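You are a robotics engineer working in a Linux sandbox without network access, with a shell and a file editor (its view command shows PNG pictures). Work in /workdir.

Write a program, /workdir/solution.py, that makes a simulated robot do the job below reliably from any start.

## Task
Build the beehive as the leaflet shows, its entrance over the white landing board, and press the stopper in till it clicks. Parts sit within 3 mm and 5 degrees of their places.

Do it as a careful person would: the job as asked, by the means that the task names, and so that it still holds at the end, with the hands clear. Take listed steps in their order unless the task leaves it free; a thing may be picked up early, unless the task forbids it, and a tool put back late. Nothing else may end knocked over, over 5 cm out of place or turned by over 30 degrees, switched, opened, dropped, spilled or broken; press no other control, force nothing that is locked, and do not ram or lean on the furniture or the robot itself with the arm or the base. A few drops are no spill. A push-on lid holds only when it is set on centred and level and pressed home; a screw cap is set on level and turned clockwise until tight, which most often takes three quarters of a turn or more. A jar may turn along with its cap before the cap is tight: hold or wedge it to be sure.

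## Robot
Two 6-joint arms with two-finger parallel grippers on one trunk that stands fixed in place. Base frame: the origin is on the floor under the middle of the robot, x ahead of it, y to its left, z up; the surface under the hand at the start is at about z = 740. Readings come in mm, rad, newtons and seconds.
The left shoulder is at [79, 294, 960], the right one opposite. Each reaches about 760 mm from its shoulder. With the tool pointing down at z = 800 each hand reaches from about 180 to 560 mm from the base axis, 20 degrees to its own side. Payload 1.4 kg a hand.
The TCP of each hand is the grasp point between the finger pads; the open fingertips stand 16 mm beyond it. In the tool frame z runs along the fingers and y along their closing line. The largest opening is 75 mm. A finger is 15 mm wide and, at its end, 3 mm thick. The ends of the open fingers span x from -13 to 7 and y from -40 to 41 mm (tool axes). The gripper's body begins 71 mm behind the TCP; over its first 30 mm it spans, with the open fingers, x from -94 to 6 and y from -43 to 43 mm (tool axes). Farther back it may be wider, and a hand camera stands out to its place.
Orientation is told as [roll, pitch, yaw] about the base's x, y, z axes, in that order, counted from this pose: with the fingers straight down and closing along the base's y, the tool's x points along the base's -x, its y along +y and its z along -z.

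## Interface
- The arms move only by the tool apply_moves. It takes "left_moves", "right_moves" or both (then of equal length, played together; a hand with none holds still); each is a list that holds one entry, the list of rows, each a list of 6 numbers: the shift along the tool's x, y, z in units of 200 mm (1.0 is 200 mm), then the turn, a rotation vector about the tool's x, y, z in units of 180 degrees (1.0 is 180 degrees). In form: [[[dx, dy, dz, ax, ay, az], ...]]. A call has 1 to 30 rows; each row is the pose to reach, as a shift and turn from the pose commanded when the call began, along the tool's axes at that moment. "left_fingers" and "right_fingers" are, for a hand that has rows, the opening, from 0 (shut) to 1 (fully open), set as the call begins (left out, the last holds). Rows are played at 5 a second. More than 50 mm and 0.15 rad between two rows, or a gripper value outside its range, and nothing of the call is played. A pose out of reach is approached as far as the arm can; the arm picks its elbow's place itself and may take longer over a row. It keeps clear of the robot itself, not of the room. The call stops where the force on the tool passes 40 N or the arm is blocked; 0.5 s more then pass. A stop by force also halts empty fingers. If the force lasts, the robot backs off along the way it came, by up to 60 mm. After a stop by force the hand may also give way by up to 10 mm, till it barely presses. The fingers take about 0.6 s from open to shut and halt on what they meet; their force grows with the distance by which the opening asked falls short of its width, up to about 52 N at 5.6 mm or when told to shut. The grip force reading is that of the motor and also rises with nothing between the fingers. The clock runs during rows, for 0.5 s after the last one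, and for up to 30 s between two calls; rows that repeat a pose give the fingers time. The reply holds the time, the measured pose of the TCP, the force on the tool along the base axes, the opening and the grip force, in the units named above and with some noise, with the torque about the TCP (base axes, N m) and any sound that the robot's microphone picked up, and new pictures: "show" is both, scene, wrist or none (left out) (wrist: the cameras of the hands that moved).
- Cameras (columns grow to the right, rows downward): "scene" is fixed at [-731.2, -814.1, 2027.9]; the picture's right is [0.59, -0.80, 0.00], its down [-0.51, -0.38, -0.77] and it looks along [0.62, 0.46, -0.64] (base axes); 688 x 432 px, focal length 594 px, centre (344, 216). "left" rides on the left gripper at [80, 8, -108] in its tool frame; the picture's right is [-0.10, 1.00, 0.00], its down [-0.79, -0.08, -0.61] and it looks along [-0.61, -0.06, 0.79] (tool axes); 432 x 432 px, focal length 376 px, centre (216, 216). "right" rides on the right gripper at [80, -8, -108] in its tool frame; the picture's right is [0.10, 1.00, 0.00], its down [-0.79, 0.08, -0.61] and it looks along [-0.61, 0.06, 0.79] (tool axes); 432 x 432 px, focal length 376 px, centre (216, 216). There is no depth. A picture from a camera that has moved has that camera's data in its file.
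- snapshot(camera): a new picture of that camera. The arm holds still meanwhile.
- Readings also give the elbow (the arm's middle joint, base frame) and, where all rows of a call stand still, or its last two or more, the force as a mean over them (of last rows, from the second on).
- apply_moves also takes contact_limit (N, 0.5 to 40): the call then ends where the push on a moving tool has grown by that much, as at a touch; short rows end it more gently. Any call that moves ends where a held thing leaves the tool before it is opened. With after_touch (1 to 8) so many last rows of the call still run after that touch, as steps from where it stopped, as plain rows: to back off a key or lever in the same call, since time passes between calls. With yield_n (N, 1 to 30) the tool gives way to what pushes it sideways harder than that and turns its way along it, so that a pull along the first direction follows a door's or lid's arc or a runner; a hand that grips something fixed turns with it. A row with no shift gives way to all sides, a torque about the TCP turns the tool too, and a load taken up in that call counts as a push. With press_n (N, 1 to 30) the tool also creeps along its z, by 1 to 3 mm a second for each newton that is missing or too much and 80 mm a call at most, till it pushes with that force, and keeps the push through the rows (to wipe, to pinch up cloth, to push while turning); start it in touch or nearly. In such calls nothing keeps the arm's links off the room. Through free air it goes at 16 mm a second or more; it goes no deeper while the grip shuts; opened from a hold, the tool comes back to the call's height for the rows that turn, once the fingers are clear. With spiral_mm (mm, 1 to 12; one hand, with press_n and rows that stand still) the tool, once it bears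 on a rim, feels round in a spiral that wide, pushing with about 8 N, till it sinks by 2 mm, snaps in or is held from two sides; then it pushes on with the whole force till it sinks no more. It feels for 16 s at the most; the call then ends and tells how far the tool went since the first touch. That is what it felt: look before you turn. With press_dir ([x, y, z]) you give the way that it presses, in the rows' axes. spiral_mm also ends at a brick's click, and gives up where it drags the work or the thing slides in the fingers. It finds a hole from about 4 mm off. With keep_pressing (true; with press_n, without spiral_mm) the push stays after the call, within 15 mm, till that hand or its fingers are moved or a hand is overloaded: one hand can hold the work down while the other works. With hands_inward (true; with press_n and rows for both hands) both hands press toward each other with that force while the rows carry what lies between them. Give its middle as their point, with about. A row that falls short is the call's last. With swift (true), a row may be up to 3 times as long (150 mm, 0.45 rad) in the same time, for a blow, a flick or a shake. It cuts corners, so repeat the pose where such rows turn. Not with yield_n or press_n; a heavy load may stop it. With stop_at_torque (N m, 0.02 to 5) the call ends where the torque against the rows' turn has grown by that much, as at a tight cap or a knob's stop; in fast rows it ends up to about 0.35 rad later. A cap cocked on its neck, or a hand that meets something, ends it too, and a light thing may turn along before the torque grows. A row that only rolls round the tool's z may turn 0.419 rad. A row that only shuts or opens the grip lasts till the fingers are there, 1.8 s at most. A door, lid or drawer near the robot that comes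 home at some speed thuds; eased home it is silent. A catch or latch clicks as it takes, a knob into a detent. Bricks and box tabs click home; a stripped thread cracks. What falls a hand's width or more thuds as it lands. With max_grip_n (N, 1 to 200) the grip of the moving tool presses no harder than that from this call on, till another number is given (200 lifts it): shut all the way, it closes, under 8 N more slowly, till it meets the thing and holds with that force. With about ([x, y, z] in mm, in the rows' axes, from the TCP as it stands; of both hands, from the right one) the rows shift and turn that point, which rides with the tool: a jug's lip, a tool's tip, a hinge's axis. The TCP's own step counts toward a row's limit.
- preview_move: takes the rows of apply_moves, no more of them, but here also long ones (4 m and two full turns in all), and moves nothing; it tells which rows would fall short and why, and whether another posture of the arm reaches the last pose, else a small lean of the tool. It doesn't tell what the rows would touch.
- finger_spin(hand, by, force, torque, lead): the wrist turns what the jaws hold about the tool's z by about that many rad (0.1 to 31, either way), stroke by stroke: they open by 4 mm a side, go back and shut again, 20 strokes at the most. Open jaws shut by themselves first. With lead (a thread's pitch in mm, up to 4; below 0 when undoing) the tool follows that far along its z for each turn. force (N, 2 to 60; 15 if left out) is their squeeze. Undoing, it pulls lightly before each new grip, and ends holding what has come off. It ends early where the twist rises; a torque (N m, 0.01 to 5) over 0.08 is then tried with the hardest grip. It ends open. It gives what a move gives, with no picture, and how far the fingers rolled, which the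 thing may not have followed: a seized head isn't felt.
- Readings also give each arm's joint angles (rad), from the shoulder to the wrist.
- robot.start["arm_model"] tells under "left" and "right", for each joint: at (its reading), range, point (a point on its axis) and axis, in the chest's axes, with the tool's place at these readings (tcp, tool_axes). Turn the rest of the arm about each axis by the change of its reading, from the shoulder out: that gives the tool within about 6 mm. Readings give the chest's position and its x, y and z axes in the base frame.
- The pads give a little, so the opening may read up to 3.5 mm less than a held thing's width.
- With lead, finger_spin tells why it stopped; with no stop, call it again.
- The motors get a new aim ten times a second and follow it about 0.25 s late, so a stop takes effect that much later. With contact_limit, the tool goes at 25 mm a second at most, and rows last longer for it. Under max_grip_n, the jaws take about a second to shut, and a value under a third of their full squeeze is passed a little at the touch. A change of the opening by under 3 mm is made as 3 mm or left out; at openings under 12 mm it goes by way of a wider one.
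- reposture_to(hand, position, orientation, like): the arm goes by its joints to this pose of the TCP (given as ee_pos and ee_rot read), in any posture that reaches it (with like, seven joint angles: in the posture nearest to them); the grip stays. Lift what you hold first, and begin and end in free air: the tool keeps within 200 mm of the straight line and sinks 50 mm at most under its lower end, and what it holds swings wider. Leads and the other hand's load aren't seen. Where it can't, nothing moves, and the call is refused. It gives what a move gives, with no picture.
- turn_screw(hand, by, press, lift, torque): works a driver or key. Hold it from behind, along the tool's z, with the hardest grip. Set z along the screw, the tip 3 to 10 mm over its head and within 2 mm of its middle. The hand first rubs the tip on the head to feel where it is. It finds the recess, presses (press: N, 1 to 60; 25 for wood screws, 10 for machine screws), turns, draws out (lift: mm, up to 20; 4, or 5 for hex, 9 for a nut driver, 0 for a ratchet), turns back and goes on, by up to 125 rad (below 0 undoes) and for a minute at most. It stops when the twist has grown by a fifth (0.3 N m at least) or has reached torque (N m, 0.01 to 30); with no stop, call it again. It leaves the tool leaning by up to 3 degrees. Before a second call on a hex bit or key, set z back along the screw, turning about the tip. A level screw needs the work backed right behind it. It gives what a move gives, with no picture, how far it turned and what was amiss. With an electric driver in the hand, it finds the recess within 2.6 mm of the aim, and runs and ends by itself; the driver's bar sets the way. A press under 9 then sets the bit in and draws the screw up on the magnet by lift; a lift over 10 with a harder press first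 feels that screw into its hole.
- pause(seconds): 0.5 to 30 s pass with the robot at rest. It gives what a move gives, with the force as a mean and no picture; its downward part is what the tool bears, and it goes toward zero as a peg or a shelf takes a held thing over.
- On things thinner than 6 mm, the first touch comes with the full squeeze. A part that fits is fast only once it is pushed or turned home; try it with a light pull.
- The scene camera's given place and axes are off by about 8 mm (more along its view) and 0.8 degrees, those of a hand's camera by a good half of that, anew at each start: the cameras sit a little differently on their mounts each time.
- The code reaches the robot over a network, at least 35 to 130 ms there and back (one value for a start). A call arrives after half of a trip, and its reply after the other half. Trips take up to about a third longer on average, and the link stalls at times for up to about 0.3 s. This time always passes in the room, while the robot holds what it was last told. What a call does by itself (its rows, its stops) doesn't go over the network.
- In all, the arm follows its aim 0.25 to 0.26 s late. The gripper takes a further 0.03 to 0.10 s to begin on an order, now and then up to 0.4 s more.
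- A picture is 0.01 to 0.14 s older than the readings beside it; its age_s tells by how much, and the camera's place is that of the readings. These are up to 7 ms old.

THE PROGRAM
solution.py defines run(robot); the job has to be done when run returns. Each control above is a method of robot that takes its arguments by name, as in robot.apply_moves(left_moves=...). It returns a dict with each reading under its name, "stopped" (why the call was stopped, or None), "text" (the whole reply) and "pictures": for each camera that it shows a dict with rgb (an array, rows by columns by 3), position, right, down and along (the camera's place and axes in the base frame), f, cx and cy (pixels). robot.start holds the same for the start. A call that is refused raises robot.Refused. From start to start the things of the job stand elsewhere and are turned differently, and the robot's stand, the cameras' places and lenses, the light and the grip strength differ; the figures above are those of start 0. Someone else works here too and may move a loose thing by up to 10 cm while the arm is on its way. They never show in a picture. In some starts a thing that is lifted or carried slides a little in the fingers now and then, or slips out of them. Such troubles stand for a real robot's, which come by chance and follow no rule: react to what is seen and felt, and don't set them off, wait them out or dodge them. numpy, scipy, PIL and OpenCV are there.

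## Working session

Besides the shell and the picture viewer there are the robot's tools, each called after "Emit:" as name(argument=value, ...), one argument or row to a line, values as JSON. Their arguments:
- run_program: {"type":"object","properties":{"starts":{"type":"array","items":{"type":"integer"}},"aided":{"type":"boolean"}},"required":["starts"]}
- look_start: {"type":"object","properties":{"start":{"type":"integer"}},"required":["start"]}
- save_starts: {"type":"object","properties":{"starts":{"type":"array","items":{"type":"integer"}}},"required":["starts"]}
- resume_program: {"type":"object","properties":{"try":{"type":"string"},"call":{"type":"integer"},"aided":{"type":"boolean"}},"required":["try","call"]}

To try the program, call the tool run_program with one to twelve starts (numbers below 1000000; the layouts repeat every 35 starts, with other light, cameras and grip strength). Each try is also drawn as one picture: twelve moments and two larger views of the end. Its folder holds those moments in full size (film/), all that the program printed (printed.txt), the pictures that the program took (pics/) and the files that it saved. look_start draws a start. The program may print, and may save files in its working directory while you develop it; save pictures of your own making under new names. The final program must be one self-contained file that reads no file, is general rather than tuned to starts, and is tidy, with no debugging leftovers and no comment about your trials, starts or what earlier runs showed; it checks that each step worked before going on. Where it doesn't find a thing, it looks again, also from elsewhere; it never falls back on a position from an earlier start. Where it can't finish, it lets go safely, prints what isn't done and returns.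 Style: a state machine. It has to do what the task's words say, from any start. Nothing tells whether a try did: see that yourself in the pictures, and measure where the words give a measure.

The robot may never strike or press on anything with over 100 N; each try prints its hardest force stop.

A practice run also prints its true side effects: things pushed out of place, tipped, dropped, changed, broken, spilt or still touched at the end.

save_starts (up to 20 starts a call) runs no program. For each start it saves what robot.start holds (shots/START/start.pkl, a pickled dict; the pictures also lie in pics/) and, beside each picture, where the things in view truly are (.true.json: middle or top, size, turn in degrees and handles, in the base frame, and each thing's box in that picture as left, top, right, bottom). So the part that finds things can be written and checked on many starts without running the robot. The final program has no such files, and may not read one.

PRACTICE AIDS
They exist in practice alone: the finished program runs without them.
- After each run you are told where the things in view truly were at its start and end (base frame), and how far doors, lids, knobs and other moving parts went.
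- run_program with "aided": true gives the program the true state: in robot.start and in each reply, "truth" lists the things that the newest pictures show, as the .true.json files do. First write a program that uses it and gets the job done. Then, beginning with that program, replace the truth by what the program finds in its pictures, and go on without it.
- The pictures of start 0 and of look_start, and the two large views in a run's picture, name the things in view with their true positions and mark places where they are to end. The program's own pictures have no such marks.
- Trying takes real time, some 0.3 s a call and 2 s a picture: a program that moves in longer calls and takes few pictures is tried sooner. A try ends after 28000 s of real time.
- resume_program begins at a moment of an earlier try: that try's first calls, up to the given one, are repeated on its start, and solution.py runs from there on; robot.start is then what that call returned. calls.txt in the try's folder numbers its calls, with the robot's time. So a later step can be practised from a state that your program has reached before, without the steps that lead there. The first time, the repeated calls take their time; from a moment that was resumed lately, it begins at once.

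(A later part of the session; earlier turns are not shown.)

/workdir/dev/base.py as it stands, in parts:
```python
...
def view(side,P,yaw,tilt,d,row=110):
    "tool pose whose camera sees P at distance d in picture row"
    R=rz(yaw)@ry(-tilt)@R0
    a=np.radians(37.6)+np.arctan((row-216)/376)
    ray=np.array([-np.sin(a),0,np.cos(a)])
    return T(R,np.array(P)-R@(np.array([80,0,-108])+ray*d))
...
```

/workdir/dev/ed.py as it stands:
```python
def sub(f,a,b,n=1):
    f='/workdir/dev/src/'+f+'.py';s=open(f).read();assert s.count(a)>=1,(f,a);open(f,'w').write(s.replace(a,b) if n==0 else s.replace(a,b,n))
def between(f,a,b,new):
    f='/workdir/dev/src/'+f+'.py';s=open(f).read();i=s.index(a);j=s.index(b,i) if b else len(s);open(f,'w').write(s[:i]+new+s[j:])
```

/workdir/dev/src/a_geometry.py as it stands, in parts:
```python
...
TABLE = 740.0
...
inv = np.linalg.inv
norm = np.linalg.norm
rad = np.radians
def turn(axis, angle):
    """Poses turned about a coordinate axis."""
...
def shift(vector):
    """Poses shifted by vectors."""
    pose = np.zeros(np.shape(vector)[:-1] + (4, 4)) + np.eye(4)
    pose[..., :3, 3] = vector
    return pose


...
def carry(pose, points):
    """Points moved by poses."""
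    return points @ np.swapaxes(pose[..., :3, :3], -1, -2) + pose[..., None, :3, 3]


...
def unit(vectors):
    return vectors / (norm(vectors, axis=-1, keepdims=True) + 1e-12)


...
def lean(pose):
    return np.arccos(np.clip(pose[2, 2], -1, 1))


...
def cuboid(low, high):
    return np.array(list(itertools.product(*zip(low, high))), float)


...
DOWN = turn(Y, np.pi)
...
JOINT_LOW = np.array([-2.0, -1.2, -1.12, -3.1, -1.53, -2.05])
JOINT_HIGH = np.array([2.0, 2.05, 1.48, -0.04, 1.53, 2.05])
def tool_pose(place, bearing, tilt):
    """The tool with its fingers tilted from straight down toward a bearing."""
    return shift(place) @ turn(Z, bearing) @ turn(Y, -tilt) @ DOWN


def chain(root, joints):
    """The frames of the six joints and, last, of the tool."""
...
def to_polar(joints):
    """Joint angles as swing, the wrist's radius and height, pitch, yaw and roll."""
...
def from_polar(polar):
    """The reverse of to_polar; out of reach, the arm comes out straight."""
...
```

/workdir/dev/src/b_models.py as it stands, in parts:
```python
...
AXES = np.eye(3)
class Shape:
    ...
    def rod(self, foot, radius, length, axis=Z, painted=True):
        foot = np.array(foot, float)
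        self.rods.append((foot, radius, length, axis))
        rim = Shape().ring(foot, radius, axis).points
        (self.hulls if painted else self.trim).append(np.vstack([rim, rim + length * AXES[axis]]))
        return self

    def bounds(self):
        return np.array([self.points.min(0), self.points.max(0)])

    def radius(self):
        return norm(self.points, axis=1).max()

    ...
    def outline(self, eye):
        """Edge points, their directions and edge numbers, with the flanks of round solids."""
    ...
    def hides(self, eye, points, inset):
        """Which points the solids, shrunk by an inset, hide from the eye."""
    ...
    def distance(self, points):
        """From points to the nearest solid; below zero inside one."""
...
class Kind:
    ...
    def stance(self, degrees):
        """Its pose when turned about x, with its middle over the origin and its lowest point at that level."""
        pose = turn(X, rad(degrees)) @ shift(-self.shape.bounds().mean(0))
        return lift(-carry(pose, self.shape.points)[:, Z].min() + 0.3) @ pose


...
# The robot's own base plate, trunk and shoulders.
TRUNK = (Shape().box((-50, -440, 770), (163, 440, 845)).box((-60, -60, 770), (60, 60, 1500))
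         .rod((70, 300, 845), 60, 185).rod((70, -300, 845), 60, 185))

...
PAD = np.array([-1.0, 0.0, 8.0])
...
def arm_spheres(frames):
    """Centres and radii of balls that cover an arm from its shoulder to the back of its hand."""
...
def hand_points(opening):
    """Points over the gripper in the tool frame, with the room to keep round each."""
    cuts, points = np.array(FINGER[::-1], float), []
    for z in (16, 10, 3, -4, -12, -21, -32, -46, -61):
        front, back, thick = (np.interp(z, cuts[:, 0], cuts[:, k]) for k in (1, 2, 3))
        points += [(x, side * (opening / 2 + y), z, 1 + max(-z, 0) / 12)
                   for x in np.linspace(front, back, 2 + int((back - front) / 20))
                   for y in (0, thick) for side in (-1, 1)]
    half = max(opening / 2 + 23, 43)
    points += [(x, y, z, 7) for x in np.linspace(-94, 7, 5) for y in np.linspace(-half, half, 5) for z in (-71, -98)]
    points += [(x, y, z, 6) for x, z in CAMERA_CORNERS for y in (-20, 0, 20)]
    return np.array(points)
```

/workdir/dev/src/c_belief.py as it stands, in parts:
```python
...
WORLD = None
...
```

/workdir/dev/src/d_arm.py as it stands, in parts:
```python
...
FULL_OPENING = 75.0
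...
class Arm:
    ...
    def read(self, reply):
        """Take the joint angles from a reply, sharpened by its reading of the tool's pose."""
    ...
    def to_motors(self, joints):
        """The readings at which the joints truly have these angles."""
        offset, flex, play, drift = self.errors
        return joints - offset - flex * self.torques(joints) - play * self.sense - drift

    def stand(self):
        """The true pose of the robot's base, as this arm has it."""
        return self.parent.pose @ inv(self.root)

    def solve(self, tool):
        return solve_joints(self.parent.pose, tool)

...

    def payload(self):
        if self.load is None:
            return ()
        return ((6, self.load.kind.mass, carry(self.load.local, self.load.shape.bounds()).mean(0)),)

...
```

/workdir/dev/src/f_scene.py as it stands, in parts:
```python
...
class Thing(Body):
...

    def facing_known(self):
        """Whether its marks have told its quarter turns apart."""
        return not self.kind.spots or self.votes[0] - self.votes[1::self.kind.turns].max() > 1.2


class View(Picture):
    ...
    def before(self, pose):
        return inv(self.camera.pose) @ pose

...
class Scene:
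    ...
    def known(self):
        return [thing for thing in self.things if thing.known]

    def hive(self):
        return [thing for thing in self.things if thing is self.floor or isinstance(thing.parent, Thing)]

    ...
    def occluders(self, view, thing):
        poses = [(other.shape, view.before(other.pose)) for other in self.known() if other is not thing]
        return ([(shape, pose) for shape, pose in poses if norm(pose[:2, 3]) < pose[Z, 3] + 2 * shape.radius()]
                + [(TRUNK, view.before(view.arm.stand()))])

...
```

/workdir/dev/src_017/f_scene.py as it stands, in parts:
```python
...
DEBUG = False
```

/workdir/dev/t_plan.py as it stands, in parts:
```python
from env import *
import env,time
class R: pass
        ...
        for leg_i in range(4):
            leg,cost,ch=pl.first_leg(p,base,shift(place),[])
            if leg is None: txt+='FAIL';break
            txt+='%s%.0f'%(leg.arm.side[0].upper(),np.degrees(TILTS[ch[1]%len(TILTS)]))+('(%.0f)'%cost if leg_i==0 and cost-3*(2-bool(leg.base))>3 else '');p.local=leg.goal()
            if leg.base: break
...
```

```bash
cd /workdir/dev; cat > src/g_planner.py <<'E'

# ---------------------------------------------------------------- planning

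TILTS = rad(np.array([-24, -16, -8, 0, 7, 14, 18, 22, 28, 35, 42, 48]))
HOVER = 55.0
OPEN_GAP, RELEASE_GAP = 18.0, 9.0
TRAVEL_ROOM = 28.0
LEG_COST = 3.0
STAGING_SPOTS = np.array([(x, y, TABLE) for x in range(230, 610, 25) for y in range(-400, 620, 25)], float)


@dataclass
class Grips:
    """Ways to hold a part: the tool's poses in its frame, its widths there, and what speaks against each."""
    poses: np.ndarray
    widths: np.ndarray
    penalties: np.ndarray


def grips_of(kind, toppled):
    """The grips by a part's holds or, if it has toppled, those from all round its middle."""
    if toppled:
        poses = [shift(kind.core) @ tool_pose(np.zeros(3), np.pi / 2, tilt) @ shift([0, 0, -11])
                 for tilt in rad(np.arange(0, 360, 6))]
        return Grips(np.array(poses), np.full(len(poses), kind.holds[0][2]), np.zeros(len(poses)))
    grips = []
    for (place, bearing, width, penalty), tilt in itertools.product(kind.holds, TILTS):
        ahead = PAD[Z] * np.sin(tilt) - PAD[X] * np.cos(tilt)
        drop = 16 * np.cos(tilt) + max(7 * np.sin(tilt), -5 * np.sin(tilt))
        grips.append((shift(place) @ turn(Z, bearing) @ tool_pose([-ahead, 0, drop], 0, tilt), width,
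                      penalty + (tilt / rad(28)) ** 2))
    return Grips(*map(np.array, zip(*grips)))


def upward(tool):
    """The way in which open fingers come free of what they stand round."""
    return unit(np.cross(np.cross(tool[..., :3, Y], AXES[Z]), tool[..., :3, Y]))


@dataclass
class Leg:
    """One carry of a part: to its seat, or else to a free place on the table."""
    arm: Arm
    grip: np.ndarray        # the tool's pose in the part's frame
    width: float            # the part's width between the fingers
    base: Thing             # the part that takes it, or WORLD
    place: np.ndarray       # its pose in that frame
    choice: tuple           # the numbers of the arm and of the grip

    def goal(self):
        return self.place if self.base is WORLD else self.base.pose @ self.place


class Planner:
    """Chooses arms, grips, viewpoints and paths that keep clear of everything known."""

    def __init__(self, scene):
        self.scene = scene

    def obstacles(self, but=None):
        return [(TRUNK, np.eye(4))] + [(thing.shape, thing.pose) for thing in self.scene.things
                                       if thing is not but and thing.pose[Z, 3] > 0]

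    def clearance(self, arm, joints, opening, obstacles, load=None):
        """The free room round an arm, its hand and its load in each of many postures."""
        frames = chain(arm.parent.pose, joints)
        hand = hand_points(min(opening, FULL_OPENING))
        # The robot keeps clear of itself by its own readings.
        as_read = carry(chain(arm.root, arm.to_motors(joints))[-1], hand[:, :3])
        own = TRUNK.distance(as_read.reshape(-1, 3)).reshape(as_read.shape[:2]).min(1) - 9
        if load is not None:
            hand = np.vstack([hand, np.pad(carry(load.local, load.shape.points[::2]), ((0, 0), (0, 1)))])
        centres, radii = arm_spheres(frames)
        points = np.concatenate([centres[:, 3:], carry(frames[-1], hand[:, :3])], 1)
        radii = np.r_[radii[3:], hand[:, 3]]
        room = np.minimum(points[..., Z] - TABLE, 100 + radii)
        for shape, pose in obstacles:
            corners = carry(pose, cuboid(*shape.bounds()))
            near = np.all((points > corners.min(0) - 80) & (points < corners.max(0) + 80), axis=-1)
            if near.any():
                room[near] = np.minimum(room[near], shape.distance(carry(inv(pose), points[near])))
        return np.minimum((room - radii).min(1), own)

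    def strain(self, arm, tools, opening, obstacles):
        """The cost of tool poses for an arm. The first axis runs along each one's way out."""
        joints = arm.solve(tools)
        margin = arm.margin(joints).min(0)
        fits = margin > 0.06
        room = np.full(margin.shape, -np.inf)
        if fits.any():
            room[fits] = self.clearance(arm, joints[:, fits].reshape(-1, 6), opening,
                                        obstacles).reshape(len(tools), -1).min(0)
        eyes = (tools[0] @ arm.camera.local)[:, :3, 3]
        blind = TRUNK.distance(0.65 * eyes + 0.35 * tools[0, :, :3, 3]) < 12
        cost = (2 * np.maximum(1 - margin / 0.3, 0) ** 2 + 0.05 * joints[0, :, 5] ** 2 + 0.3 * joints[0, :, 4] ** 2
                + 1.5 * blind + np.where(room > 0, np.maximum(1 - room / 2, 0) / 2, 6 - room))
        return np.where(room > -2.5, cost, np.inf)

    def site(self, thing, pose, spins, grips, gap, way_in=None):
        """For each arm and grip, the cost of having a part at a pose, and the best of its spins there."""
        ways = [np.zeros(3), (0, 0, HOVER / 2), (0, 0, HOVER)] + ([] if way_in is None else [way_in, way_in + (0, 0, 30)])
        tools = pose @ spins[:, None] @ grips.poses
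        slant = abs(tools[..., Z, Y])
        usable = (tools[..., Z, Z] < -0.6) & (slant < slant.min() + 0.3)
        obstacles = self.obstacles(thing) + [(thing.shape, pose)]
        costs = np.full((2,) + usable.shape, np.inf)
        for (hand, arm), width in itertools.product(enumerate(self.scene.arms), set(grips.widths)):
            these = usable & (grips.widths == width)
            if these.any():
                costs[hand][these] = self.strain(arm, shift(np.array(ways))[:, None] @ tools[these], width + gap, obstacles)
        costs += grips.penalties / 2 + 10 * slant ** 2
        return costs.min(1), spins[costs.argmin(1)]

    def staging_poses(self, thing, stances, count):
        """Poses on the table, well apart from one another, where a part could be put down."""
        room = np.min([shape.distance(carry(inv(pose), STAGING_SPOTS + (0, 0, 12)))
                       for shape, pose in self.obstacles(thing)], axis=0) - thing.shape.radius()
        room -= 30 * (norm(STAGING_SPOTS - self.scene.floor.pose[:3, 3], axis=1) < 150 + thing.shape.radius())
        merit = np.where(room > 18, np.minimum(room, 60) - abs(STAGING_SPOTS[:, Y]) / 4, -np.inf)
        merit[np.argmin(norm(STAGING_SPOTS - thing.pose[:3, 3], axis=1) - 3 * np.minimum(room, 20))] += 200
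        spots = []
        while len(spots) < count and np.isfinite(merit.max()):
            spots.append(STAGING_SPOTS[merit.argmax()])
            merit[norm(STAGING_SPOTS - spots[-1], axis=1) < 60] = -np.inf
        yaws = np.arange(0, 2 * np.pi / max(thing.kind.turns, 1), rad(30))
        return [shift(spot) @ turn(Z, yaw) @ thing.kind.stance(stance) for spot in spots for stance in stances
                for yaw in (yaws if thing.kind.turns or stance else yaws[:1])]

    def first_leg(self, thing, base, seat, avoid):
        """The first carry on the cheapest way of a part to its seat, or None if there is no way."""
        kind, goal, toppled = thing.kind, base.pose @ seat, thing.toppled()
        grips, spins = grips_of(kind, toppled), kind.spins()
        way_in = -(kind.depth + 8) * goal[:3, :3] @ kind.entry
        sites = [self.site(thing, thing.pose, spins, grips, OPEN_GAP),
                 self.site(thing, goal, spins, grips, RELEASE_GAP, way_in)]
        for hand, grip in avoid:
            sites[0][0][hand, grip % len(grips.poses)] += 1.5
        places, rest = [thing.pose, seat], [np.inf, np.inf if toppled else 0.0]
        if (sites[0][0] + sites[1][0]).min() + rest[1] > LEG_COST + 0.5:
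            for place in self.staging_poses(thing, kind.rests + kind.leans if toppled else (0,), 4 if toppled else 11):
                turned = lean(place) > 0.01 and not kind.turns
                sites.append(self.site(thing, place, spins[::12] if turned else spins, grips, OPEN_GAP))
                places.append(place)
                rest.append(LEG_COST + 10 * lean(place) if toppled and lean(place) < 0.5 else np.inf)
        costs, rest = np.array([cost for cost, _ in sites]), np.array(rest)
        costs[1] *= 1.5
        legs = np.array([(cost + costs).min((1, 2)) for cost in costs]) + LEG_COST
        for _ in range(2):
            rest = np.minimum(rest, (legs + rest).min(1))
        stop = 1 + int((legs[0] + rest)[1:].argmin())
        DEBUG and print('  plan cost %.1f' % (legs[0, stop] + rest[stop]), end=' ')
        if not np.isfinite(legs[0, stop] + rest[stop]):
            return None
        hand, grip = np.unravel_index((costs[0] + costs[stop]).argmin(), costs[0].shape)
        here, there = sites[0][1][hand, grip], sites[stop][1][hand, grip]
        return Leg(self.scene.arms[hand], here @ grips.poses[grip], grips.widths[grip], base if stop == 1 else WORLD,
                   places[stop] @ there @ inv(here), (hand, grip))

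    def pusher(self, spot, way):
        """An arm and the pose in which its shut fingertips touch a spot, fit to push it one way."""
        tools = np.array([tool_pose(spot, bearing, tilt) @ shift([-1, 0, -16])
                          for tilt in TILTS for bearing in rad(np.arange(0, 360, 15))])
        reach = ((carry(tools, cuboid((-5, -2, 16), (7, 2, 16))) - spot) @ way).max(1)
        tools = shift(-reach[:, None] * way) @ tools
        ways = shift(np.array([-4 * way, -15 * way, -15 * way + (0, 0, 30)]))
        choices = []
        for arm in self.scene.arms:
            for tool, cost in zip(tools, self.strain(arm, ways[:, None] @ tools, 0, self.obstacles())):
                give = arm.give(arm.solve(tool), 30 * way)
                choices.append((cost + 6 * norm(give) + 3 * lean(tool @ DOWN) ** 2, arm, tool))
        cost, arm, tool = min(choices, key=lambda choice: choice[0])
        return (arm, tool) if np.isfinite(cost) else (None, None)

    def path(self, arm, goal, opening):
        """Joint angles from where an arm stands to a goal: up as far as needed, across, and down."""
        ends = to_polar(np.array([arm.joints, goal]))
        obstacles, best = self.obstacles(arm.load), (-np.inf, None)
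        for rise, pull in itertools.product((-400, 0, 25, 50, 80, 120, 160, 210, 260), (0, 70, 140, -70)):
            high = ends.copy()
            high[:, 2] = np.maximum(ends[:, 2], min(ends[:, 2].max() + rise, 330))
            reach = np.sqrt(np.maximum(512 ** 2 - high[:, 2] ** 2, 0))
            high[:, 1] = np.where(high[:, 2] > ends[:, 2], np.minimum(ends[:, 1], reach), ends[:, 1])
            corners = np.array([ends[0], high[0], high.mean(0) - (0, pull, 0, 0, 0, 0), high[1], ends[1]])
            lengths = norm(np.diff(corners, axis=0) * (450, 1, 1, 250, 250, 120), axis=1) + 1e-6
            along = np.linspace(0, lengths.sum(), int(lengths.sum() / 14) + 3)
            polar = np.array([np.interp(along, np.r_[0, np.cumsum(lengths)], column) for column in corners.T]).T
            joints = arm.within_limits(from_polar(polar))
            room = self.clearance(arm, joints, opening, obstacles, arm.load)
            needed = np.minimum(np.minimum(room[0] + np.maximum(0.4 * along - 10, -1),
                                           room[-1] + np.maximum(0.4 * along[::-1] - 10, -1)), TRAVEL_ROOM)
            merit = np.minimum(room - needed, 0).min() - 0.002 * lengths.sum()
            if merit > best[0]:
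                best = (merit, joints, room.min())
            if np.all(room >= needed):
                break
        DEBUG and best[0] < -5 and print('  tight path %.1f room %.1f' % (best[0], best[2]))
        return best[1]

    def viewpoint(self, target, distance, merit=None, tried=()):
        """An arm and its joint angles that bring a place into the free upper part of its picture."""
        choices = []
        for arm in self.scene.arms:
            ahead = carry(arm.camera.local, distance * unit(np.array([[0, -0.2, 1]])))[0]
            tools = np.array([tool_pose(target, bearing, tilt) @ shift(-ahead) for tilt in rad([-20, -5, 10, 25, 40])
                              for bearing in rad(np.arange(0, 360, 15))])
            joints = arm.solve(tools)
            tools, joints = tools[arm.margin(joints) > 0.08], joints[arm.margin(joints) > 0.08]
            rooms = self.clearance(arm, joints, FULL_OPENING, self.obstacles()) if len(joints) else []
            for tool, posture, room in zip(tools, joints, rooms):
                eye = (tool @ arm.camera.local)[:3, 3]
                hidden = sum(shape.hides(carry(inv(pose), eye[None])[0], carry(inv(pose), target[None]), -5)[0]
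                             for shape, pose in self.obstacles() if shape.distance(carry(inv(pose), target[None])) > 8)
                cost = (0.3 * norm(posture - arm.joints) + lean(tool @ DOWN) + max(25 - room, 0) / 5 + 3 * hidden
                        + sum(2 * np.exp(-norm(eye - other) / 60) for other in tried) - (merit(eye) if merit else 0))
                if room > 8:
                    choices.append((cost, arm, posture))
        return min(choices, key=lambda choice: choice[0])[1:] if choices else (None, None)

    def lookout(self, view, tool):
        """A pose near the given one from which a loaded hand's camera sees enough of the hive."""
        arm, load = view.arm, view.arm.load
        angles = rad(np.arange(0, 360, 45))
        offsets = np.vstack([np.zeros(3)] + [np.c_[reach * np.cos(angles), reach * np.sin(angles), np.full(8, 15)]
                                             for reach in (50, 100)])
        tools = shift(offsets) @ tool
        costs = np.minimum(self.strain(arm, tools[None], arm.opening, self.obstacles(load)), 50)
        costs += 50 * (self.clearance(arm, arm.solve(tools), arm.opening, self.obstacles(load), load) < 8)
        for number, pose in enumerate(tools):
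            back = inv(pose @ arm.camera.local)
            placed = [(thing.shape, back @ thing.pose) for thing in self.scene.hive()]
            others = [(load.shape, back @ pose @ load.local), (TRUNK, back)]
            share = max(len(view.outline(*member, others + placed[:k] + placed[k + 1:])[0]) / len(view.outline(*member)[0])
                        for k, member in enumerate(placed))
            costs[number] = 0.2 * costs[number] + norm(offsets[number]) / 100 + 12 * max(0.42 - share, 0)
        return tools[costs.argmin()]
E
python3 - <<'E'
from ed import *
sub('b_models','(163, 440, 845)','(163, 440, 859)')
sub('b_models','845), 60, 185).rod((70, -300, 845), 60, 185))','845), 56, 185).rod((70, -300, 845), 56, 185))')
sub('b_models','(x, y, z, 6) for x, z','(x, y, z, 4) for x, z')
sub('f_scene','[(TRUNK, view.before(view.arm.stand()))]','[(TRUNK, view.before(np.eye(4)))]')
between('d_arm','    def stand(self)','    def solve(self','')
sub('d_arm','''    def payload(self)''','''    def within_limits(self, joints):
        return np.clip(joints, JOINT_LOW + 0.025 + self.errors[0], JOINT_HIGH - 0.025 + self.errors[0])

    def payload(self)''')
sub('f_scene','''    def facing_known''','''    def toppled(self):
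        return self.kind.core is not None and lean(self.pose) > 0.6

    def facing_known''')
s=open('t_plan.py').read()
s=s.replace("leg,cost,ch=pl.first_leg(p,base,shift(place),[])","f=io.StringIO()\n            with contextlib.redirect_stdout(f): leg=pl.first_leg(p,base,shift(place),[])\n            cost=float(f.getvalue().split()[2]);ch=leg and leg.choice")
s=s.replace("import env,time","import env,time,io,contextlib\nenv.DEBUG=1").replace("txt+='%s%.0f'%(leg.arm.side[0].upper(),","txt+='%s%s%.0f'%(leg.arm.side[0].upper(),'*'*int(leg.width>30),")
open('t_plan.py','w').write(s)
E
(python3 t_plan.py 1 2 3 4 7 11 16 > /tmp/p1 2>&1 &  python3 t_plan.py 21 23 24 25 26 29 0 > /tmp/p2 2>&1; wait); sleep 20; cat /tmp/p1 /tmp/p2
```

```text
1 yel:L0 spo:R42(11)R22 div:L0 gre:L0 blu:L0 cup:R42 cup:R35 roo:L18 sto:L35 6s
2 yel:L0 spo:R22 div:R*48(11) gre:L0 blu:L35 cup:R22 cup:R22 roo:R28 sto:L7 3s
3 yel:L7 spo:R28 div:L7 gre:L7 blu:L7 cup:R28 cup:L14 roo:R28 sto:R28 2s
4 yel:L0 spo:R0(18)R18 div:L7 gre:L0 blu:L0 cup:R22 cup:R18 roo:L14 sto:R22 9s
7 yel:L0 spo:R18(15) div:R7 gre:L0 blu:L7 cup:R18 cup:L7 roo:R22 sto:R22 7s
11 yel:L0 spo:R-8(18)L18 div:L-8 gre:L0 blu:L0 cup:R28 cup:R22 roo:L22 sto:R35 9s
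16 yel:L0 spo:L0(18)L18 div:L22 gre:L0 blu:L0 cup:R28 cup:L-16 roo:L18 sto:R35 12s
21 yel:L-8 spo:R22 div:L14 gre:L7 blu:L14 cup:FAIL cup:L18 roo:L42(6) sto:R42 4s
23 yel:L0 spo:R18(15) div:R7 gre:L7 blu:L0 cup:L14 cup:R14 roo:R22 sto:R22 6s
24 yel:L7 spo:R0L0 div:R42(7) gre:L14 blu:L14 cup:FAIL cup:L28 roo:R42(7) sto:R42 9s
25 yel:L0 spo:R*42(30)L18 div:R14 gre:L0 blu:L7 cup:R22 cup:R22 roo:R22 sto:R22 13s
26 yel:L0 spo:R48(11)L0 div:R7 gre:L0 blu:L28 cup:R18 cup:R14 roo:FAIL sto:R22 7s
29 yel:L-16 spo:R*35(11)R28 div:L7 gre:L7 blu:L7 cup:R42 roo:L35 sto:R42 6s
0 yel:L0 spo:R7L0 div:L-8 gre:L0 blu:L7 cup:R35 cup:R42 roo:L7 sto:L28 6s
```

```bash
cd /workdir/dev/src; wc -l *; cat a_geometry.py b_models.py
```

```text
  180 a_geometry.py
  249 b_models.py
   96 c_belief.py
  185 d_arm.py
  225 e_vision.py
  348 f_scene.py
  235 g_planner.py
  337 h_task.py
 1855 total
"""Builds the beehive of the leaflet with two arms and their hand cameras.

Every part is found by its colour and measured by fitting its edges. One Kalman filter
holds the parts' poses together with the errors of the arms and of the camera mounts.
A state machine fetches the parts in the leaflet's order, lines each one up by sight,
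sets it in and checks it. Lengths are in mm, angles in rad, poses are 4 x 4 matrices.
"""
import enum
import functools
import itertools
from dataclasses import dataclass

import cv2
import numpy as np
from scipy.linalg import block_diag
from scipy.spatial.transform import Rotation

# ---------------------------------------------------------------- geometry

X, Y, Z = 0, 1, 2
TABLE = 740.0
WORK_AREA = np.array([[130.0, -600.0], [900.0, 820.0]])
inv = np.linalg.inv
norm = np.linalg.norm
rad = np.radians


def turn(axis, angle):
    """Poses turned about a coordinate axis."""
    i, j = (axis + 1) % 3, (axis + 2) % 3
    pose = np.zeros(np.shape(angle) + (4, 4)) + np.eye(4)
    pose[..., i, i] = pose[..., j, j] = np.cos(angle)
    pose[..., j, i] = np.sin(angle)
    pose[..., i, j] = -np.sin(angle)
    return pose


def shift(vector):
    """Poses shifted by vectors."""
    pose = np.zeros(np.shape(vector)[:-1] + (4, 4)) + np.eye(4)
    pose[..., :3, 3] = vector
    return pose


def lift(height):
    return shift([0, 0, height])


def as_pose(step):
    """The pose of a shift and a rotation vector."""
    pose = shift(step[:3])
    pose[:3, :3] = Rotation.from_rotvec(step[3:]).as_matrix()
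    return pose


def as_step(pose):
    """The shift and rotation vector of poses."""
    return np.concatenate([pose[..., :3, 3], Rotation.from_matrix(pose[..., :3, :3]).as_rotvec()], -1)


def carry(pose, points):
    """Points moved by poses."""
    return points @ np.swapaxes(pose[..., :3, :3], -1, -2) + pose[..., None, :3, 3]


def adjoint(pose):
    """Takes small steps in a pose's own axes to steps in the base frame."""
    axes, place = pose[:3, :3], pose[:3, 3]
    return np.block([[axes, np.cross(place, axes.T).T], [np.zeros((3, 3)), axes]])


def unit(vectors):
    return vectors / (norm(vectors, axis=-1, keepdims=True) + 1e-12)


def heading(pose):
    return np.arctan2(pose[1, 0], pose[0, 0])


def lean(pose):
    return np.arccos(np.clip(pose[2, 2], -1, 1))


def in_work_area(points):
    return np.all((points[..., :2] > WORK_AREA[0]) & (points[..., :2] < WORK_AREA[1]), axis=-1)


def cuboid(low, high):
    return np.array(list(itertools.product(*zip(low, high))), float)


# ---------------------------------------------------------------- kinematics

DOWN = turn(Y, np.pi)
JOINT_AXES = (Z, Y, Y, Y, X, Z)
LINKS = np.array([[20, 0, 0], [0, 0, 264], [245, 0, 60], [0, 0, -74], [0, 0, 0], [-44, 0, -166.3]])
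LINK_MASSES = ((1, 1.5, (0, 0, 132)), (2, 1.0, (125, 0, 55)), (3, 0.45, (0, 0, -55)),
               (4, 0.4, (0, 0, 0)), (5, 0.7, (-5, 0, -80)))
UPPER_ARM, FOREARM = norm(LINKS[1]), norm(LINKS[2])
ELBOW_STRAIGHT = np.arctan2(60, 245) - np.pi / 2
JOINT_LOW = np.array([-2.0, -1.2, -1.12, -3.1, -1.53, -2.05])
JOINT_HIGH = np.array([2.0, 2.05, 1.48, -0.04, 1.53, 2.05])


def tool_pose(place, bearing, tilt):
    """The tool with its fingers tilted from straight down toward a bearing."""
    return shift(place) @ turn(Z, bearing) @ turn(Y, -tilt) @ DOWN


def chain(root, joints):
    """The frames of the six joints and, last, of the tool."""
    pose, frames = root, []
    for j, axis in enumerate(JOINT_AXES):
        frames.append(pose @ turn(axis, joints[..., j]))
        pose = frames[-1] @ shift(LINKS[j])
    return frames + [pose @ DOWN]


def joint_twists(frames):
    """How each joint moves the tool, as steps in the base frame."""
    axes = np.array([frame[:3, axis] for frame, axis in zip(frames, JOINT_AXES)])
    points = np.array([frame[:3, 3] for frame in frames[:6]])
    return np.c_[np.cross(points, axes), axes].T


def gravity_torques(joints, masses):
    """The joints' torques from masses, each given by its frame in the chain, its kg and its centre."""
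    frames = chain(np.eye(4), joints)
    torques = np.zeros(joints.shape)
    for link, mass, centre in masses:
        place = frames[link] @ np.r_[centre, 1]
        for j in range(1, min(link + 1, 6)):
            lever, axis = place - frames[j][..., 3], frames[j][..., JOINT_AXES[j]]
            torques[..., j] += 9.81e-3 * mass * (lever[..., X] * axis[..., Y] - lever[..., Y] * axis[..., X])
    return torques


def to_polar(joints):
    """Joint angles as swing, the wrist's radius and height, pitch, yaw and roll."""
    polar = np.array(joints, float)
    upper, fore = joints[..., 1], joints[..., 1] + joints[..., 2] - ELBOW_STRAIGHT
    polar[..., 1] = UPPER_ARM * np.sin(upper) + FOREARM * np.sin(fore)
    polar[..., 2] = UPPER_ARM * np.cos(upper) + FOREARM * np.cos(fore)
    polar[..., 3] = joints[..., 1:4].sum(-1)
    return polar


def from_polar(polar):
    """The reverse of to_polar; out of reach, the arm comes out straight."""
    joints = np.array(polar, float)
    span = np.hypot(polar[..., 1], polar[..., 2])
    bend = np.arccos(np.clip((span ** 2 - UPPER_ARM ** 2 - FOREARM ** 2) / (2 * UPPER_ARM * FOREARM), -1, 1))
    joints[..., 1] = (np.arctan2(polar[..., 1], polar[..., 2])
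                      - np.arctan2(FOREARM * np.sin(bend), UPPER_ARM + FOREARM * np.cos(bend)))
    joints[..., 2] = bend + ELBOW_STRAIGHT
    joints[..., 3] = polar[..., 3] - joints[..., 1] - joints[..., 2]
    return joints


def solve_joints(root, tool):
    """The joint angles that put the tool at these poses."""
    flange = inv(root) @ tool @ DOWN @ shift(-LINKS[5])
    wrist = flange[..., :3, 3]
    swing = np.arctan2(wrist[..., Y], wrist[..., X])
    rest = turn(Z, -swing) @ flange
    pitch = np.arctan2(rest[..., 0, 2], rest[..., 2, 2])
    return from_polar(np.stack([
        swing,
        np.hypot(wrist[..., X], wrist[..., Y]) - LINKS[0, X] - LINKS[3, Z] * np.sin(pitch),
        wrist[..., Z] - LINKS[3, Z] * np.cos(pitch),
        pitch,
        np.arcsin(np.clip(-rest[..., 1, 2], -1, 1)),
        np.arctan2(rest[..., 1, 0], rest[..., 1, 1])], -1))


def joint_margin(joints):
    """How far the joints are from their nearest limit."""
    return np.minimum(joints - JOINT_LOW, JOINT_HIGH - joints).min(-1)


# ---------------------------------------------------------------- shapes

AXES = np.eye(3)


class Shape:
    """The solids of a thing and points along its edges, in its own frame."""

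    def __init__(self):
        self.boxes, self.rods, self.hulls, self.trim = np.zeros((0, 2, 3)), [], [], []
        self.points, self.tangents, self.edges = np.zeros((0, 3)), np.zeros((0, 3)), np.zeros(0, int)

    def edge(self, points, tangents):
        self.edges = np.r_[self.edges, np.full(len(points), len(self.points))]
        self.tangents = np.vstack([self.tangents, np.broadcast_to(tangents, points.shape)])
        self.points = np.vstack([self.points, points])
        return self

    def wires(self, low, high):
        for a, b in itertools.combinations(cuboid(low, high), 2):
            if np.count_nonzero(b - a) == 1:
                count = int(1.9 * norm(b - a) ** 0.5) - 2
                self.edge(np.linspace(a, b, max(count, 1) + 2)[1:-1], unit(b - a))
        return self

    def ring(self, centre, radius, axis=Z):
        angle = np.linspace(0, 2 * np.pi, 4 * int(3 + radius / 3), endpoint=False)[:, None]
        u, v = AXES[(axis + 1) % 3], AXES[(axis + 2) % 3]
        points = centre + radius * (np.cos(angle) * u + np.sin(angle) * v)
        for arc in np.split(np.c_[points, np.cos(angle) * v - np.sin(angle) * u], 4):
            self.edge(arc[:, :3], arc[:, 3:])
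        return self

    def solid(self, low, high, painted=True):
        self.boxes = np.vstack([self.boxes, [[low, high]]])
        (self.hulls if painted else self.trim).append(cuboid(low, high))
        return self

    def box(self, low, high, painted=True):
        return self.solid(low, high, painted).wires(low, high)

    def rod(self, foot, radius, length, axis=Z, painted=True):
        foot = np.array(foot, float)
        self.rods.append((foot, radius, length, axis))
        rim = Shape().ring(foot, radius, axis).points
        (self.hulls if painted else self.trim).append(np.vstack([rim, rim + length * AXES[axis]]))
        return self

    def bounds(self):
        return np.array([self.points.min(0), self.points.max(0)])

    def radius(self):
        return norm(self.points, axis=1).max()

    def solids(self):
        return self.hulls + self.trim

    def outline(self, eye):
        """Edge points, their directions and edge numbers, with the flanks of round solids."""
        points, tangents, edges = [self.points], [self.tangents], [self.edges]
        for foot, radius, length, axis in self.rods:
            toward = (eye - foot) * (1 - AXES[axis])
            cosine = min(radius / (norm(toward) + 1e-9), 1)
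            along = np.linspace(0, length, int(length / 4) + 4)[1:-1, None] * AXES[axis]
            for side in (-1, 1):
                out = cosine * unit(toward) + side * np.sqrt(1 - cosine ** 2) * np.cross(AXES[axis], unit(toward))
                edges.append(np.full(len(along), sum(map(len, points))))
                points.append(foot + radius * out + along)
                tangents.append(np.tile(AXES[axis], (len(along), 1)))
        return np.vstack(points), np.vstack(tangents), np.concatenate(edges)

    def hides(self, eye, points, inset):
        """Which points the solids, shrunk by an inset, hide from the eye."""
        rays = points - eye + 1e-7
        near, far = ((self.boxes[:, k, None] + sign * inset - eye) / rays for k, sign in ((0, 1), (1, -1)))
        spans = list(zip(np.minimum(near, far).max(2), np.maximum(near, far).min(2)))
        for foot, radius, length, axis in self.rods:
            start, flat = (eye - foot) * (1 - AXES[axis]), rays * (1 - AXES[axis])
            a, b = (flat ** 2).sum(1), flat @ start
            root = np.sqrt(np.maximum(b * b - a * (start @ start - (radius - inset) ** 2), 0))
            ends = (foot[axis] + np.array([[inset], [length - inset]]) - eye[axis]) / rays[:, axis]
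            spans.append((np.maximum((-b - root) / a, ends.min(0)), np.minimum((root - b) / a, ends.max(0))))
        return np.any([(enter < leave) & (enter < 1) & (leave > 0) for enter, leave in spans], axis=0)

    def distance(self, points):
        """From points to the nearest solid; below zero inside one."""
        gaps = [np.maximum(low - points, points - high) for low, high in self.boxes]
        for foot, radius, length, axis in self.rods:
            along = (points - foot)[:, axis]
            gaps.append(np.c_[norm((points - foot) * (1 - AXES[axis]), axis=1) - radius,
                              np.maximum(-along, along - length)])
        return np.min([norm(np.maximum(gap, 0), axis=1) + np.minimum(gap.max(1), 0) for gap in gaps], axis=0)


def pegged(shape, height):
    for corner in (-60, 60):
        shape.rod((corner, corner, height), 4, 8, painted=False)
    return shape


def hive_box(height):
    outer, inner, foot, top = 69.85, 50.15, 0.3, height - 0.35
    shape = Shape().wires((-outer, -outer, foot), (outer, outer, top)).wires((-inner, -inner, foot), (inner, inner, top))
    for near, far in ((-outer, -inner), (inner, outer)):
        shape.solid((near, -outer, foot), (far, outer, top)).solid((-outer, near, foot), (outer, far, top))
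    return pegged(shape, top)


def peg_spots(height):
    return [np.array([(c, c, height + 3), (c * 0.7, c, height), (c, c * 0.7, height)]) for c in (-60, 60)]


def hole_spots(y):
    return [np.array([(0, y, 25), (-14, y, 33), (14, y, 33)])]


# ---------------------------------------------------------------- the kit

@dataclass(eq=False)
class Kind:
    """A kind of thing. Its frame has z up from its underside and the hive's front toward -y."""
    name: str
    colour: str
    shape: Shape
    turns: int = 1          # equal positions in one turn about z; 0 if it is round
    spots: tuple = ()       # marks that tell its quarter turns apart: a point and two beside it
    holds: tuple = ()       # where to take it: the fingertips' place, their bearing, its width, a penalty
    depth: float = 0.0      # how far it travels into its seat
    entry: tuple = (0, 0, -1)
    mass: float = 0.01      # kg
    back: tuple = None      # where a fingertip can push it home
    core: tuple = None      # the middle of a part that topples easily
    rests: tuple = (0,)     # the turns about x, in degrees, in which it can lie
    leans: tuple = ()       # turns from which it falls into one of these

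    def spins(self):
        return turn(Z, np.linspace(0, 2 * np.pi, self.turns or 24, endpoint=False))

    def stance(self, degrees):
        """Its pose when turned about x, with its middle over the origin and its lowest point at that level."""
        pose = turn(X, rad(degrees)) @ shift(-self.shape.bounds().mean(0))
        return lift(-carry(pose, self.shape.points)[:, Z].min() + 0.3) @ pose


def both_ways(place, bearing, width, penalty=0.0):
    return [(place, bearing, width, penalty), (place, bearing + np.pi, width, penalty)]


FLOOR = Kind("hive floor", "dark",
             pegged(Shape().box((-83.8, -83.8, 0.3), (83.8, 83.8, 27.7)), 27.7)
             .box((-30.1, -114.3, 16), (30.1, -83.8, 25.8), False),
             spots=peg_spots(28) + [np.array([(0, -102, 25), (-55, -108, 25), (55, -108, 25)])])
NEST = Kind("yellow nest box", "yellow",
            hive_box(50).box((-50.15, -49.9, 34.2), (-43.2, 49.9, 41.2), False)
            .box((43.2, -49.9, 34.2), (50.15, 49.9, 41.2), False)
            .ring((0, -69.85, 24.5), 7.5, Y).ring((0, -50.15, 24.5), 7.5, Y),
            spots=peg_spots(50) + hole_spots(-70) + hole_spots(-50), depth=9, mass=0.29,
            holds=both_ways((0, 60, 24), 0, 20) + both_ways((0, -60, 24), 0, 20, 0.3))
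BROOD = Kind("green brood box", "green", hive_box(50), turns=2, spots=peg_spots(50), depth=9, mass=0.29,
             holds=both_ways((0, 60, 24), 0, 20) + both_ways((60, 0, 24), np.pi / 2, 20))
HONEY = Kind("blue honey box", "blue",
             hive_box(36).box((-50.15, -37.9, 0.4), (50.15, 37.9, 5.3), False)
             .rod((-24, 0, 5.3), 18.8, 6.5, painted=False).ring((-24, 0, 11.8), 18.8).ring((-24, 0, 11.8), 14.85)
             .rod((24, 0, 5.3), 18.8, 6.5, painted=False).ring((24, 0, 11.8), 18.8).ring((24, 0, 11.8), 14.85),
             turns=2, spots=peg_spots(36), depth=9, mass=0.23,
             holds=both_ways((0, 60, 10), 0, 20) + both_ways((60, 0, 15), np.pi / 2, 20, 0.3))
ROOF = Kind("red hive roof", "red",
            Shape().box((-75.8, -75.8, 0.4), (75.8, 75.8, 17.9)).ring((0, 0, 17.8), 8.3)
            .box((-54.85, -59.5, 17.9), (-37.5, 59.5, 35.5)).box((37.5, -59.5, 17.9), (54.85, 59.5, 35.5)),
            turns=2, depth=9, mass=0.27, holds=both_ways((46, 0, 20), np.pi / 2, 18))
DIVIDER = Kind("brood divider", "pale",
               Shape().box((-48.7, -48.7, 0.3), (48.7, 48.7, 6)).box((-6.75, -31.4, 6), (6.75, 31.4, 23.7))
               .ring((-26, 0, 6), 13.9).ring((26, 0, 6), 13.9),
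               turns=2, depth=8, mass=0.04, holds=[((0, 0, 8.5), np.pi / 2, 14, 0), ((0, 0, 8.5), 0, 63, 2.5)])
SPOUT = Kind("entrance spout", "brown",
             Shape().box((-12.8, -19.7, 0.4), (12.8, -0.3, 25.5)).ring((0, -19.7, 13), 4, Y)
             .rod((0, -0.3, 13), 6.9, 17.9, Y).ring((0, 17.6, 13), 6.8, Y),
             depth=18, entry=(0, 1, 0), back=(0, -20, 17), core=(0, -10, 13), rests=(0, 90), leans=(12, 25),
             holds=(both_ways((0, -11, 5), np.pi / 2, 26) + [((0, -16, 10), np.pi / 2, 26, 0.4)]
                    + both_ways((0, -1, 4), 0, 38, 1.5)))
CUP = Kind("feeder cup", "orange",
           Shape().rod((0, 0, 0.3), 13.95, 26.4).ring((0, 0, 0.3), 13.9).ring((0, 0, 26.7), 14).ring((0, 0, 26.7), 11),
           turns=0, depth=6.5, core=(0, 0, 13.5), rests=(0, 90, 180), leans=(12, 25, 105, 120),
           holds=[((0, 0, 9.5), 0, 28, 0)])
STOPPER = Kind("vent stopper", "pale",
               Shape().rod((0, 0, 11.1), 13, 14.8).rod((0, 0, 0.1), 7.6, 11)
               .ring((0, 0, 25.9), 12.9).ring((0, 0, 11.1), 12.9).ring((0, 0, 0.1), 6.8),
               turns=0, depth=11, back=(0, 0, 26), core=(0, 0, 18.5), rests=(0, 90, 180), leans=(8, 15, 105, 120),
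               holds=[((0, 0, 13.5), 0, 26, 0)])
HOLDER = Kind("stopper holder", "dark", Shape().box((-24, -24, 0), (24, 24, 16)).ring((0, 0, 16), 9.2), turns=4)
JAR = Kind("honey jar", "orange",
           Shape().rod((0, 0, 4), 29.5, 86).ring((0, 0, 4), 28).ring((0, 0, 80), 30).ring((0, 0, 90), 30), turns=0)
LEAFLET = Kind("leaflet", "white", Shape().box((-210, 0, 0), (210, 20, 297)))
LEAFLET_LEAN = rad(27)

# The leaflet's order: each part, the part that takes it, and its seat in that part's frame.
ASSEMBLY = ((NEST, FLOOR, (0, 0, 28)), (SPOUT, NEST, (0, -70, 11.7)), (DIVIDER, NEST, (0, 0, 41.5)),
            (BROOD, NEST, (0, 0, 50)), (HONEY, BROOD, (0, 0, 50)), (CUP, HONEY, (-24, 0, 5.4)),
            (CUP, HONEY, (24, 0, 5.4)), (ROOF, HONEY, (0, 0, 36)), (STOPPER, ROOF, (0, 0, 7)))

# The robot's own base plate, trunk and shoulders.
TRUNK = (Shape().box((-50, -440, 770), (163, 440, 859)).box((-60, -60, 770), (60, 60, 1500))
         .rod((70, 300, 845), 56, 185).rod((70, -300, 845), 56, 185))

# Cuts through a finger: height along the tool, front, back, thickness.
FINGER = ((16, -5, 7, 2), (-10, -27, 7, 6.3), (-32, -50, 7, 15.5), (-52, -92, 7, 23), (-61, -94, 7, 23))
CAMERA_CORNERS = ((87, -96), (101, -114), (72, -137), (58, -119))
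PAD = np.array([-1.0, 0.0, 8.0])
FINGERTIP = np.array([5.0, 2.2, 14.4])


def finger_solids(opening, side):
    cuts = [np.array([(x, side * (opening / 2 + y), z) for x in (front, back) for y in (0, thick)])
            for z, front, back, thick in FINGER]
    return [np.vstack(pair) for pair in zip(cuts, cuts[1:])]


def hand_solids(opening):
    """Convex pieces of the gripper in the tool frame: fingers, then carriers and rail."""
    half = max(opening / 2 + 23, 36)
    return (finger_solids(opening, -1) + finger_solids(opening, 1)
            + [cuboid((-94, -half, -71), (7, half, -61)), cuboid((-94, -43, -101), (7, 43, -71))])


# Balls round the gripper's motor, the camera and its stick: centre in the tool frame, radius.
HAND_BALLS = np.array([(-44, 0, -112, 36), (-44, 0, -145, 36), (80, 0, -116, 18), (45, 0, -128, 17), (10, 0, -130, 20)])


def arm_spheres(frames):
    """Centres and radii of balls that cover an arm from its shoulder to the back of its hand."""
    places = [frame[..., None, :3, 3] for frame in frames]
    balls = [(places[1] + np.linspace(0, 1, 6)[:, None] * (places[2] - places[1]), 48),
             (carry(frames[2], np.linspace((55, 0, 60), LINKS[2], 5)), 42), (places[4], 42)]
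    return (np.concatenate([centres for centres, _ in balls] + [carry(frames[6], HAND_BALLS[:, :3])], -2),
            np.concatenate([np.full(centres.shape[-2], radius) for centres, radius in balls] + [HAND_BALLS[:, 3]]))


def hand_points(opening):
    """Points over the gripper in the tool frame, with the room to keep round each."""
    cuts, points = np.array(FINGER[::-1], float), []
    for z in (16, 10, 3, -4, -12, -21, -32, -46, -61):
        front, back, thick = (np.interp(z, cuts[:, 0], cuts[:, k]) for k in (1, 2, 3))
        points += [(x, side * (opening / 2 + y), z, 1 + max(-z, 0) / 12)
                   for x in np.linspace(front, back, 2 + int((back - front) / 20))
                   for y in (0, thick) for side in (-1, 1)]
    half = max(opening / 2 + 23, 43)
    points += [(x, y, z, 7) for x in np.linspace(-94, 7, 5) for y in np.linspace(-half, half, 5) for z in (-71, -98)]
    points += [(x, y, z, 4) for x, z in CAMERA_CORNERS for y in (-20, 0, 20)]
    return np.array(points)
```

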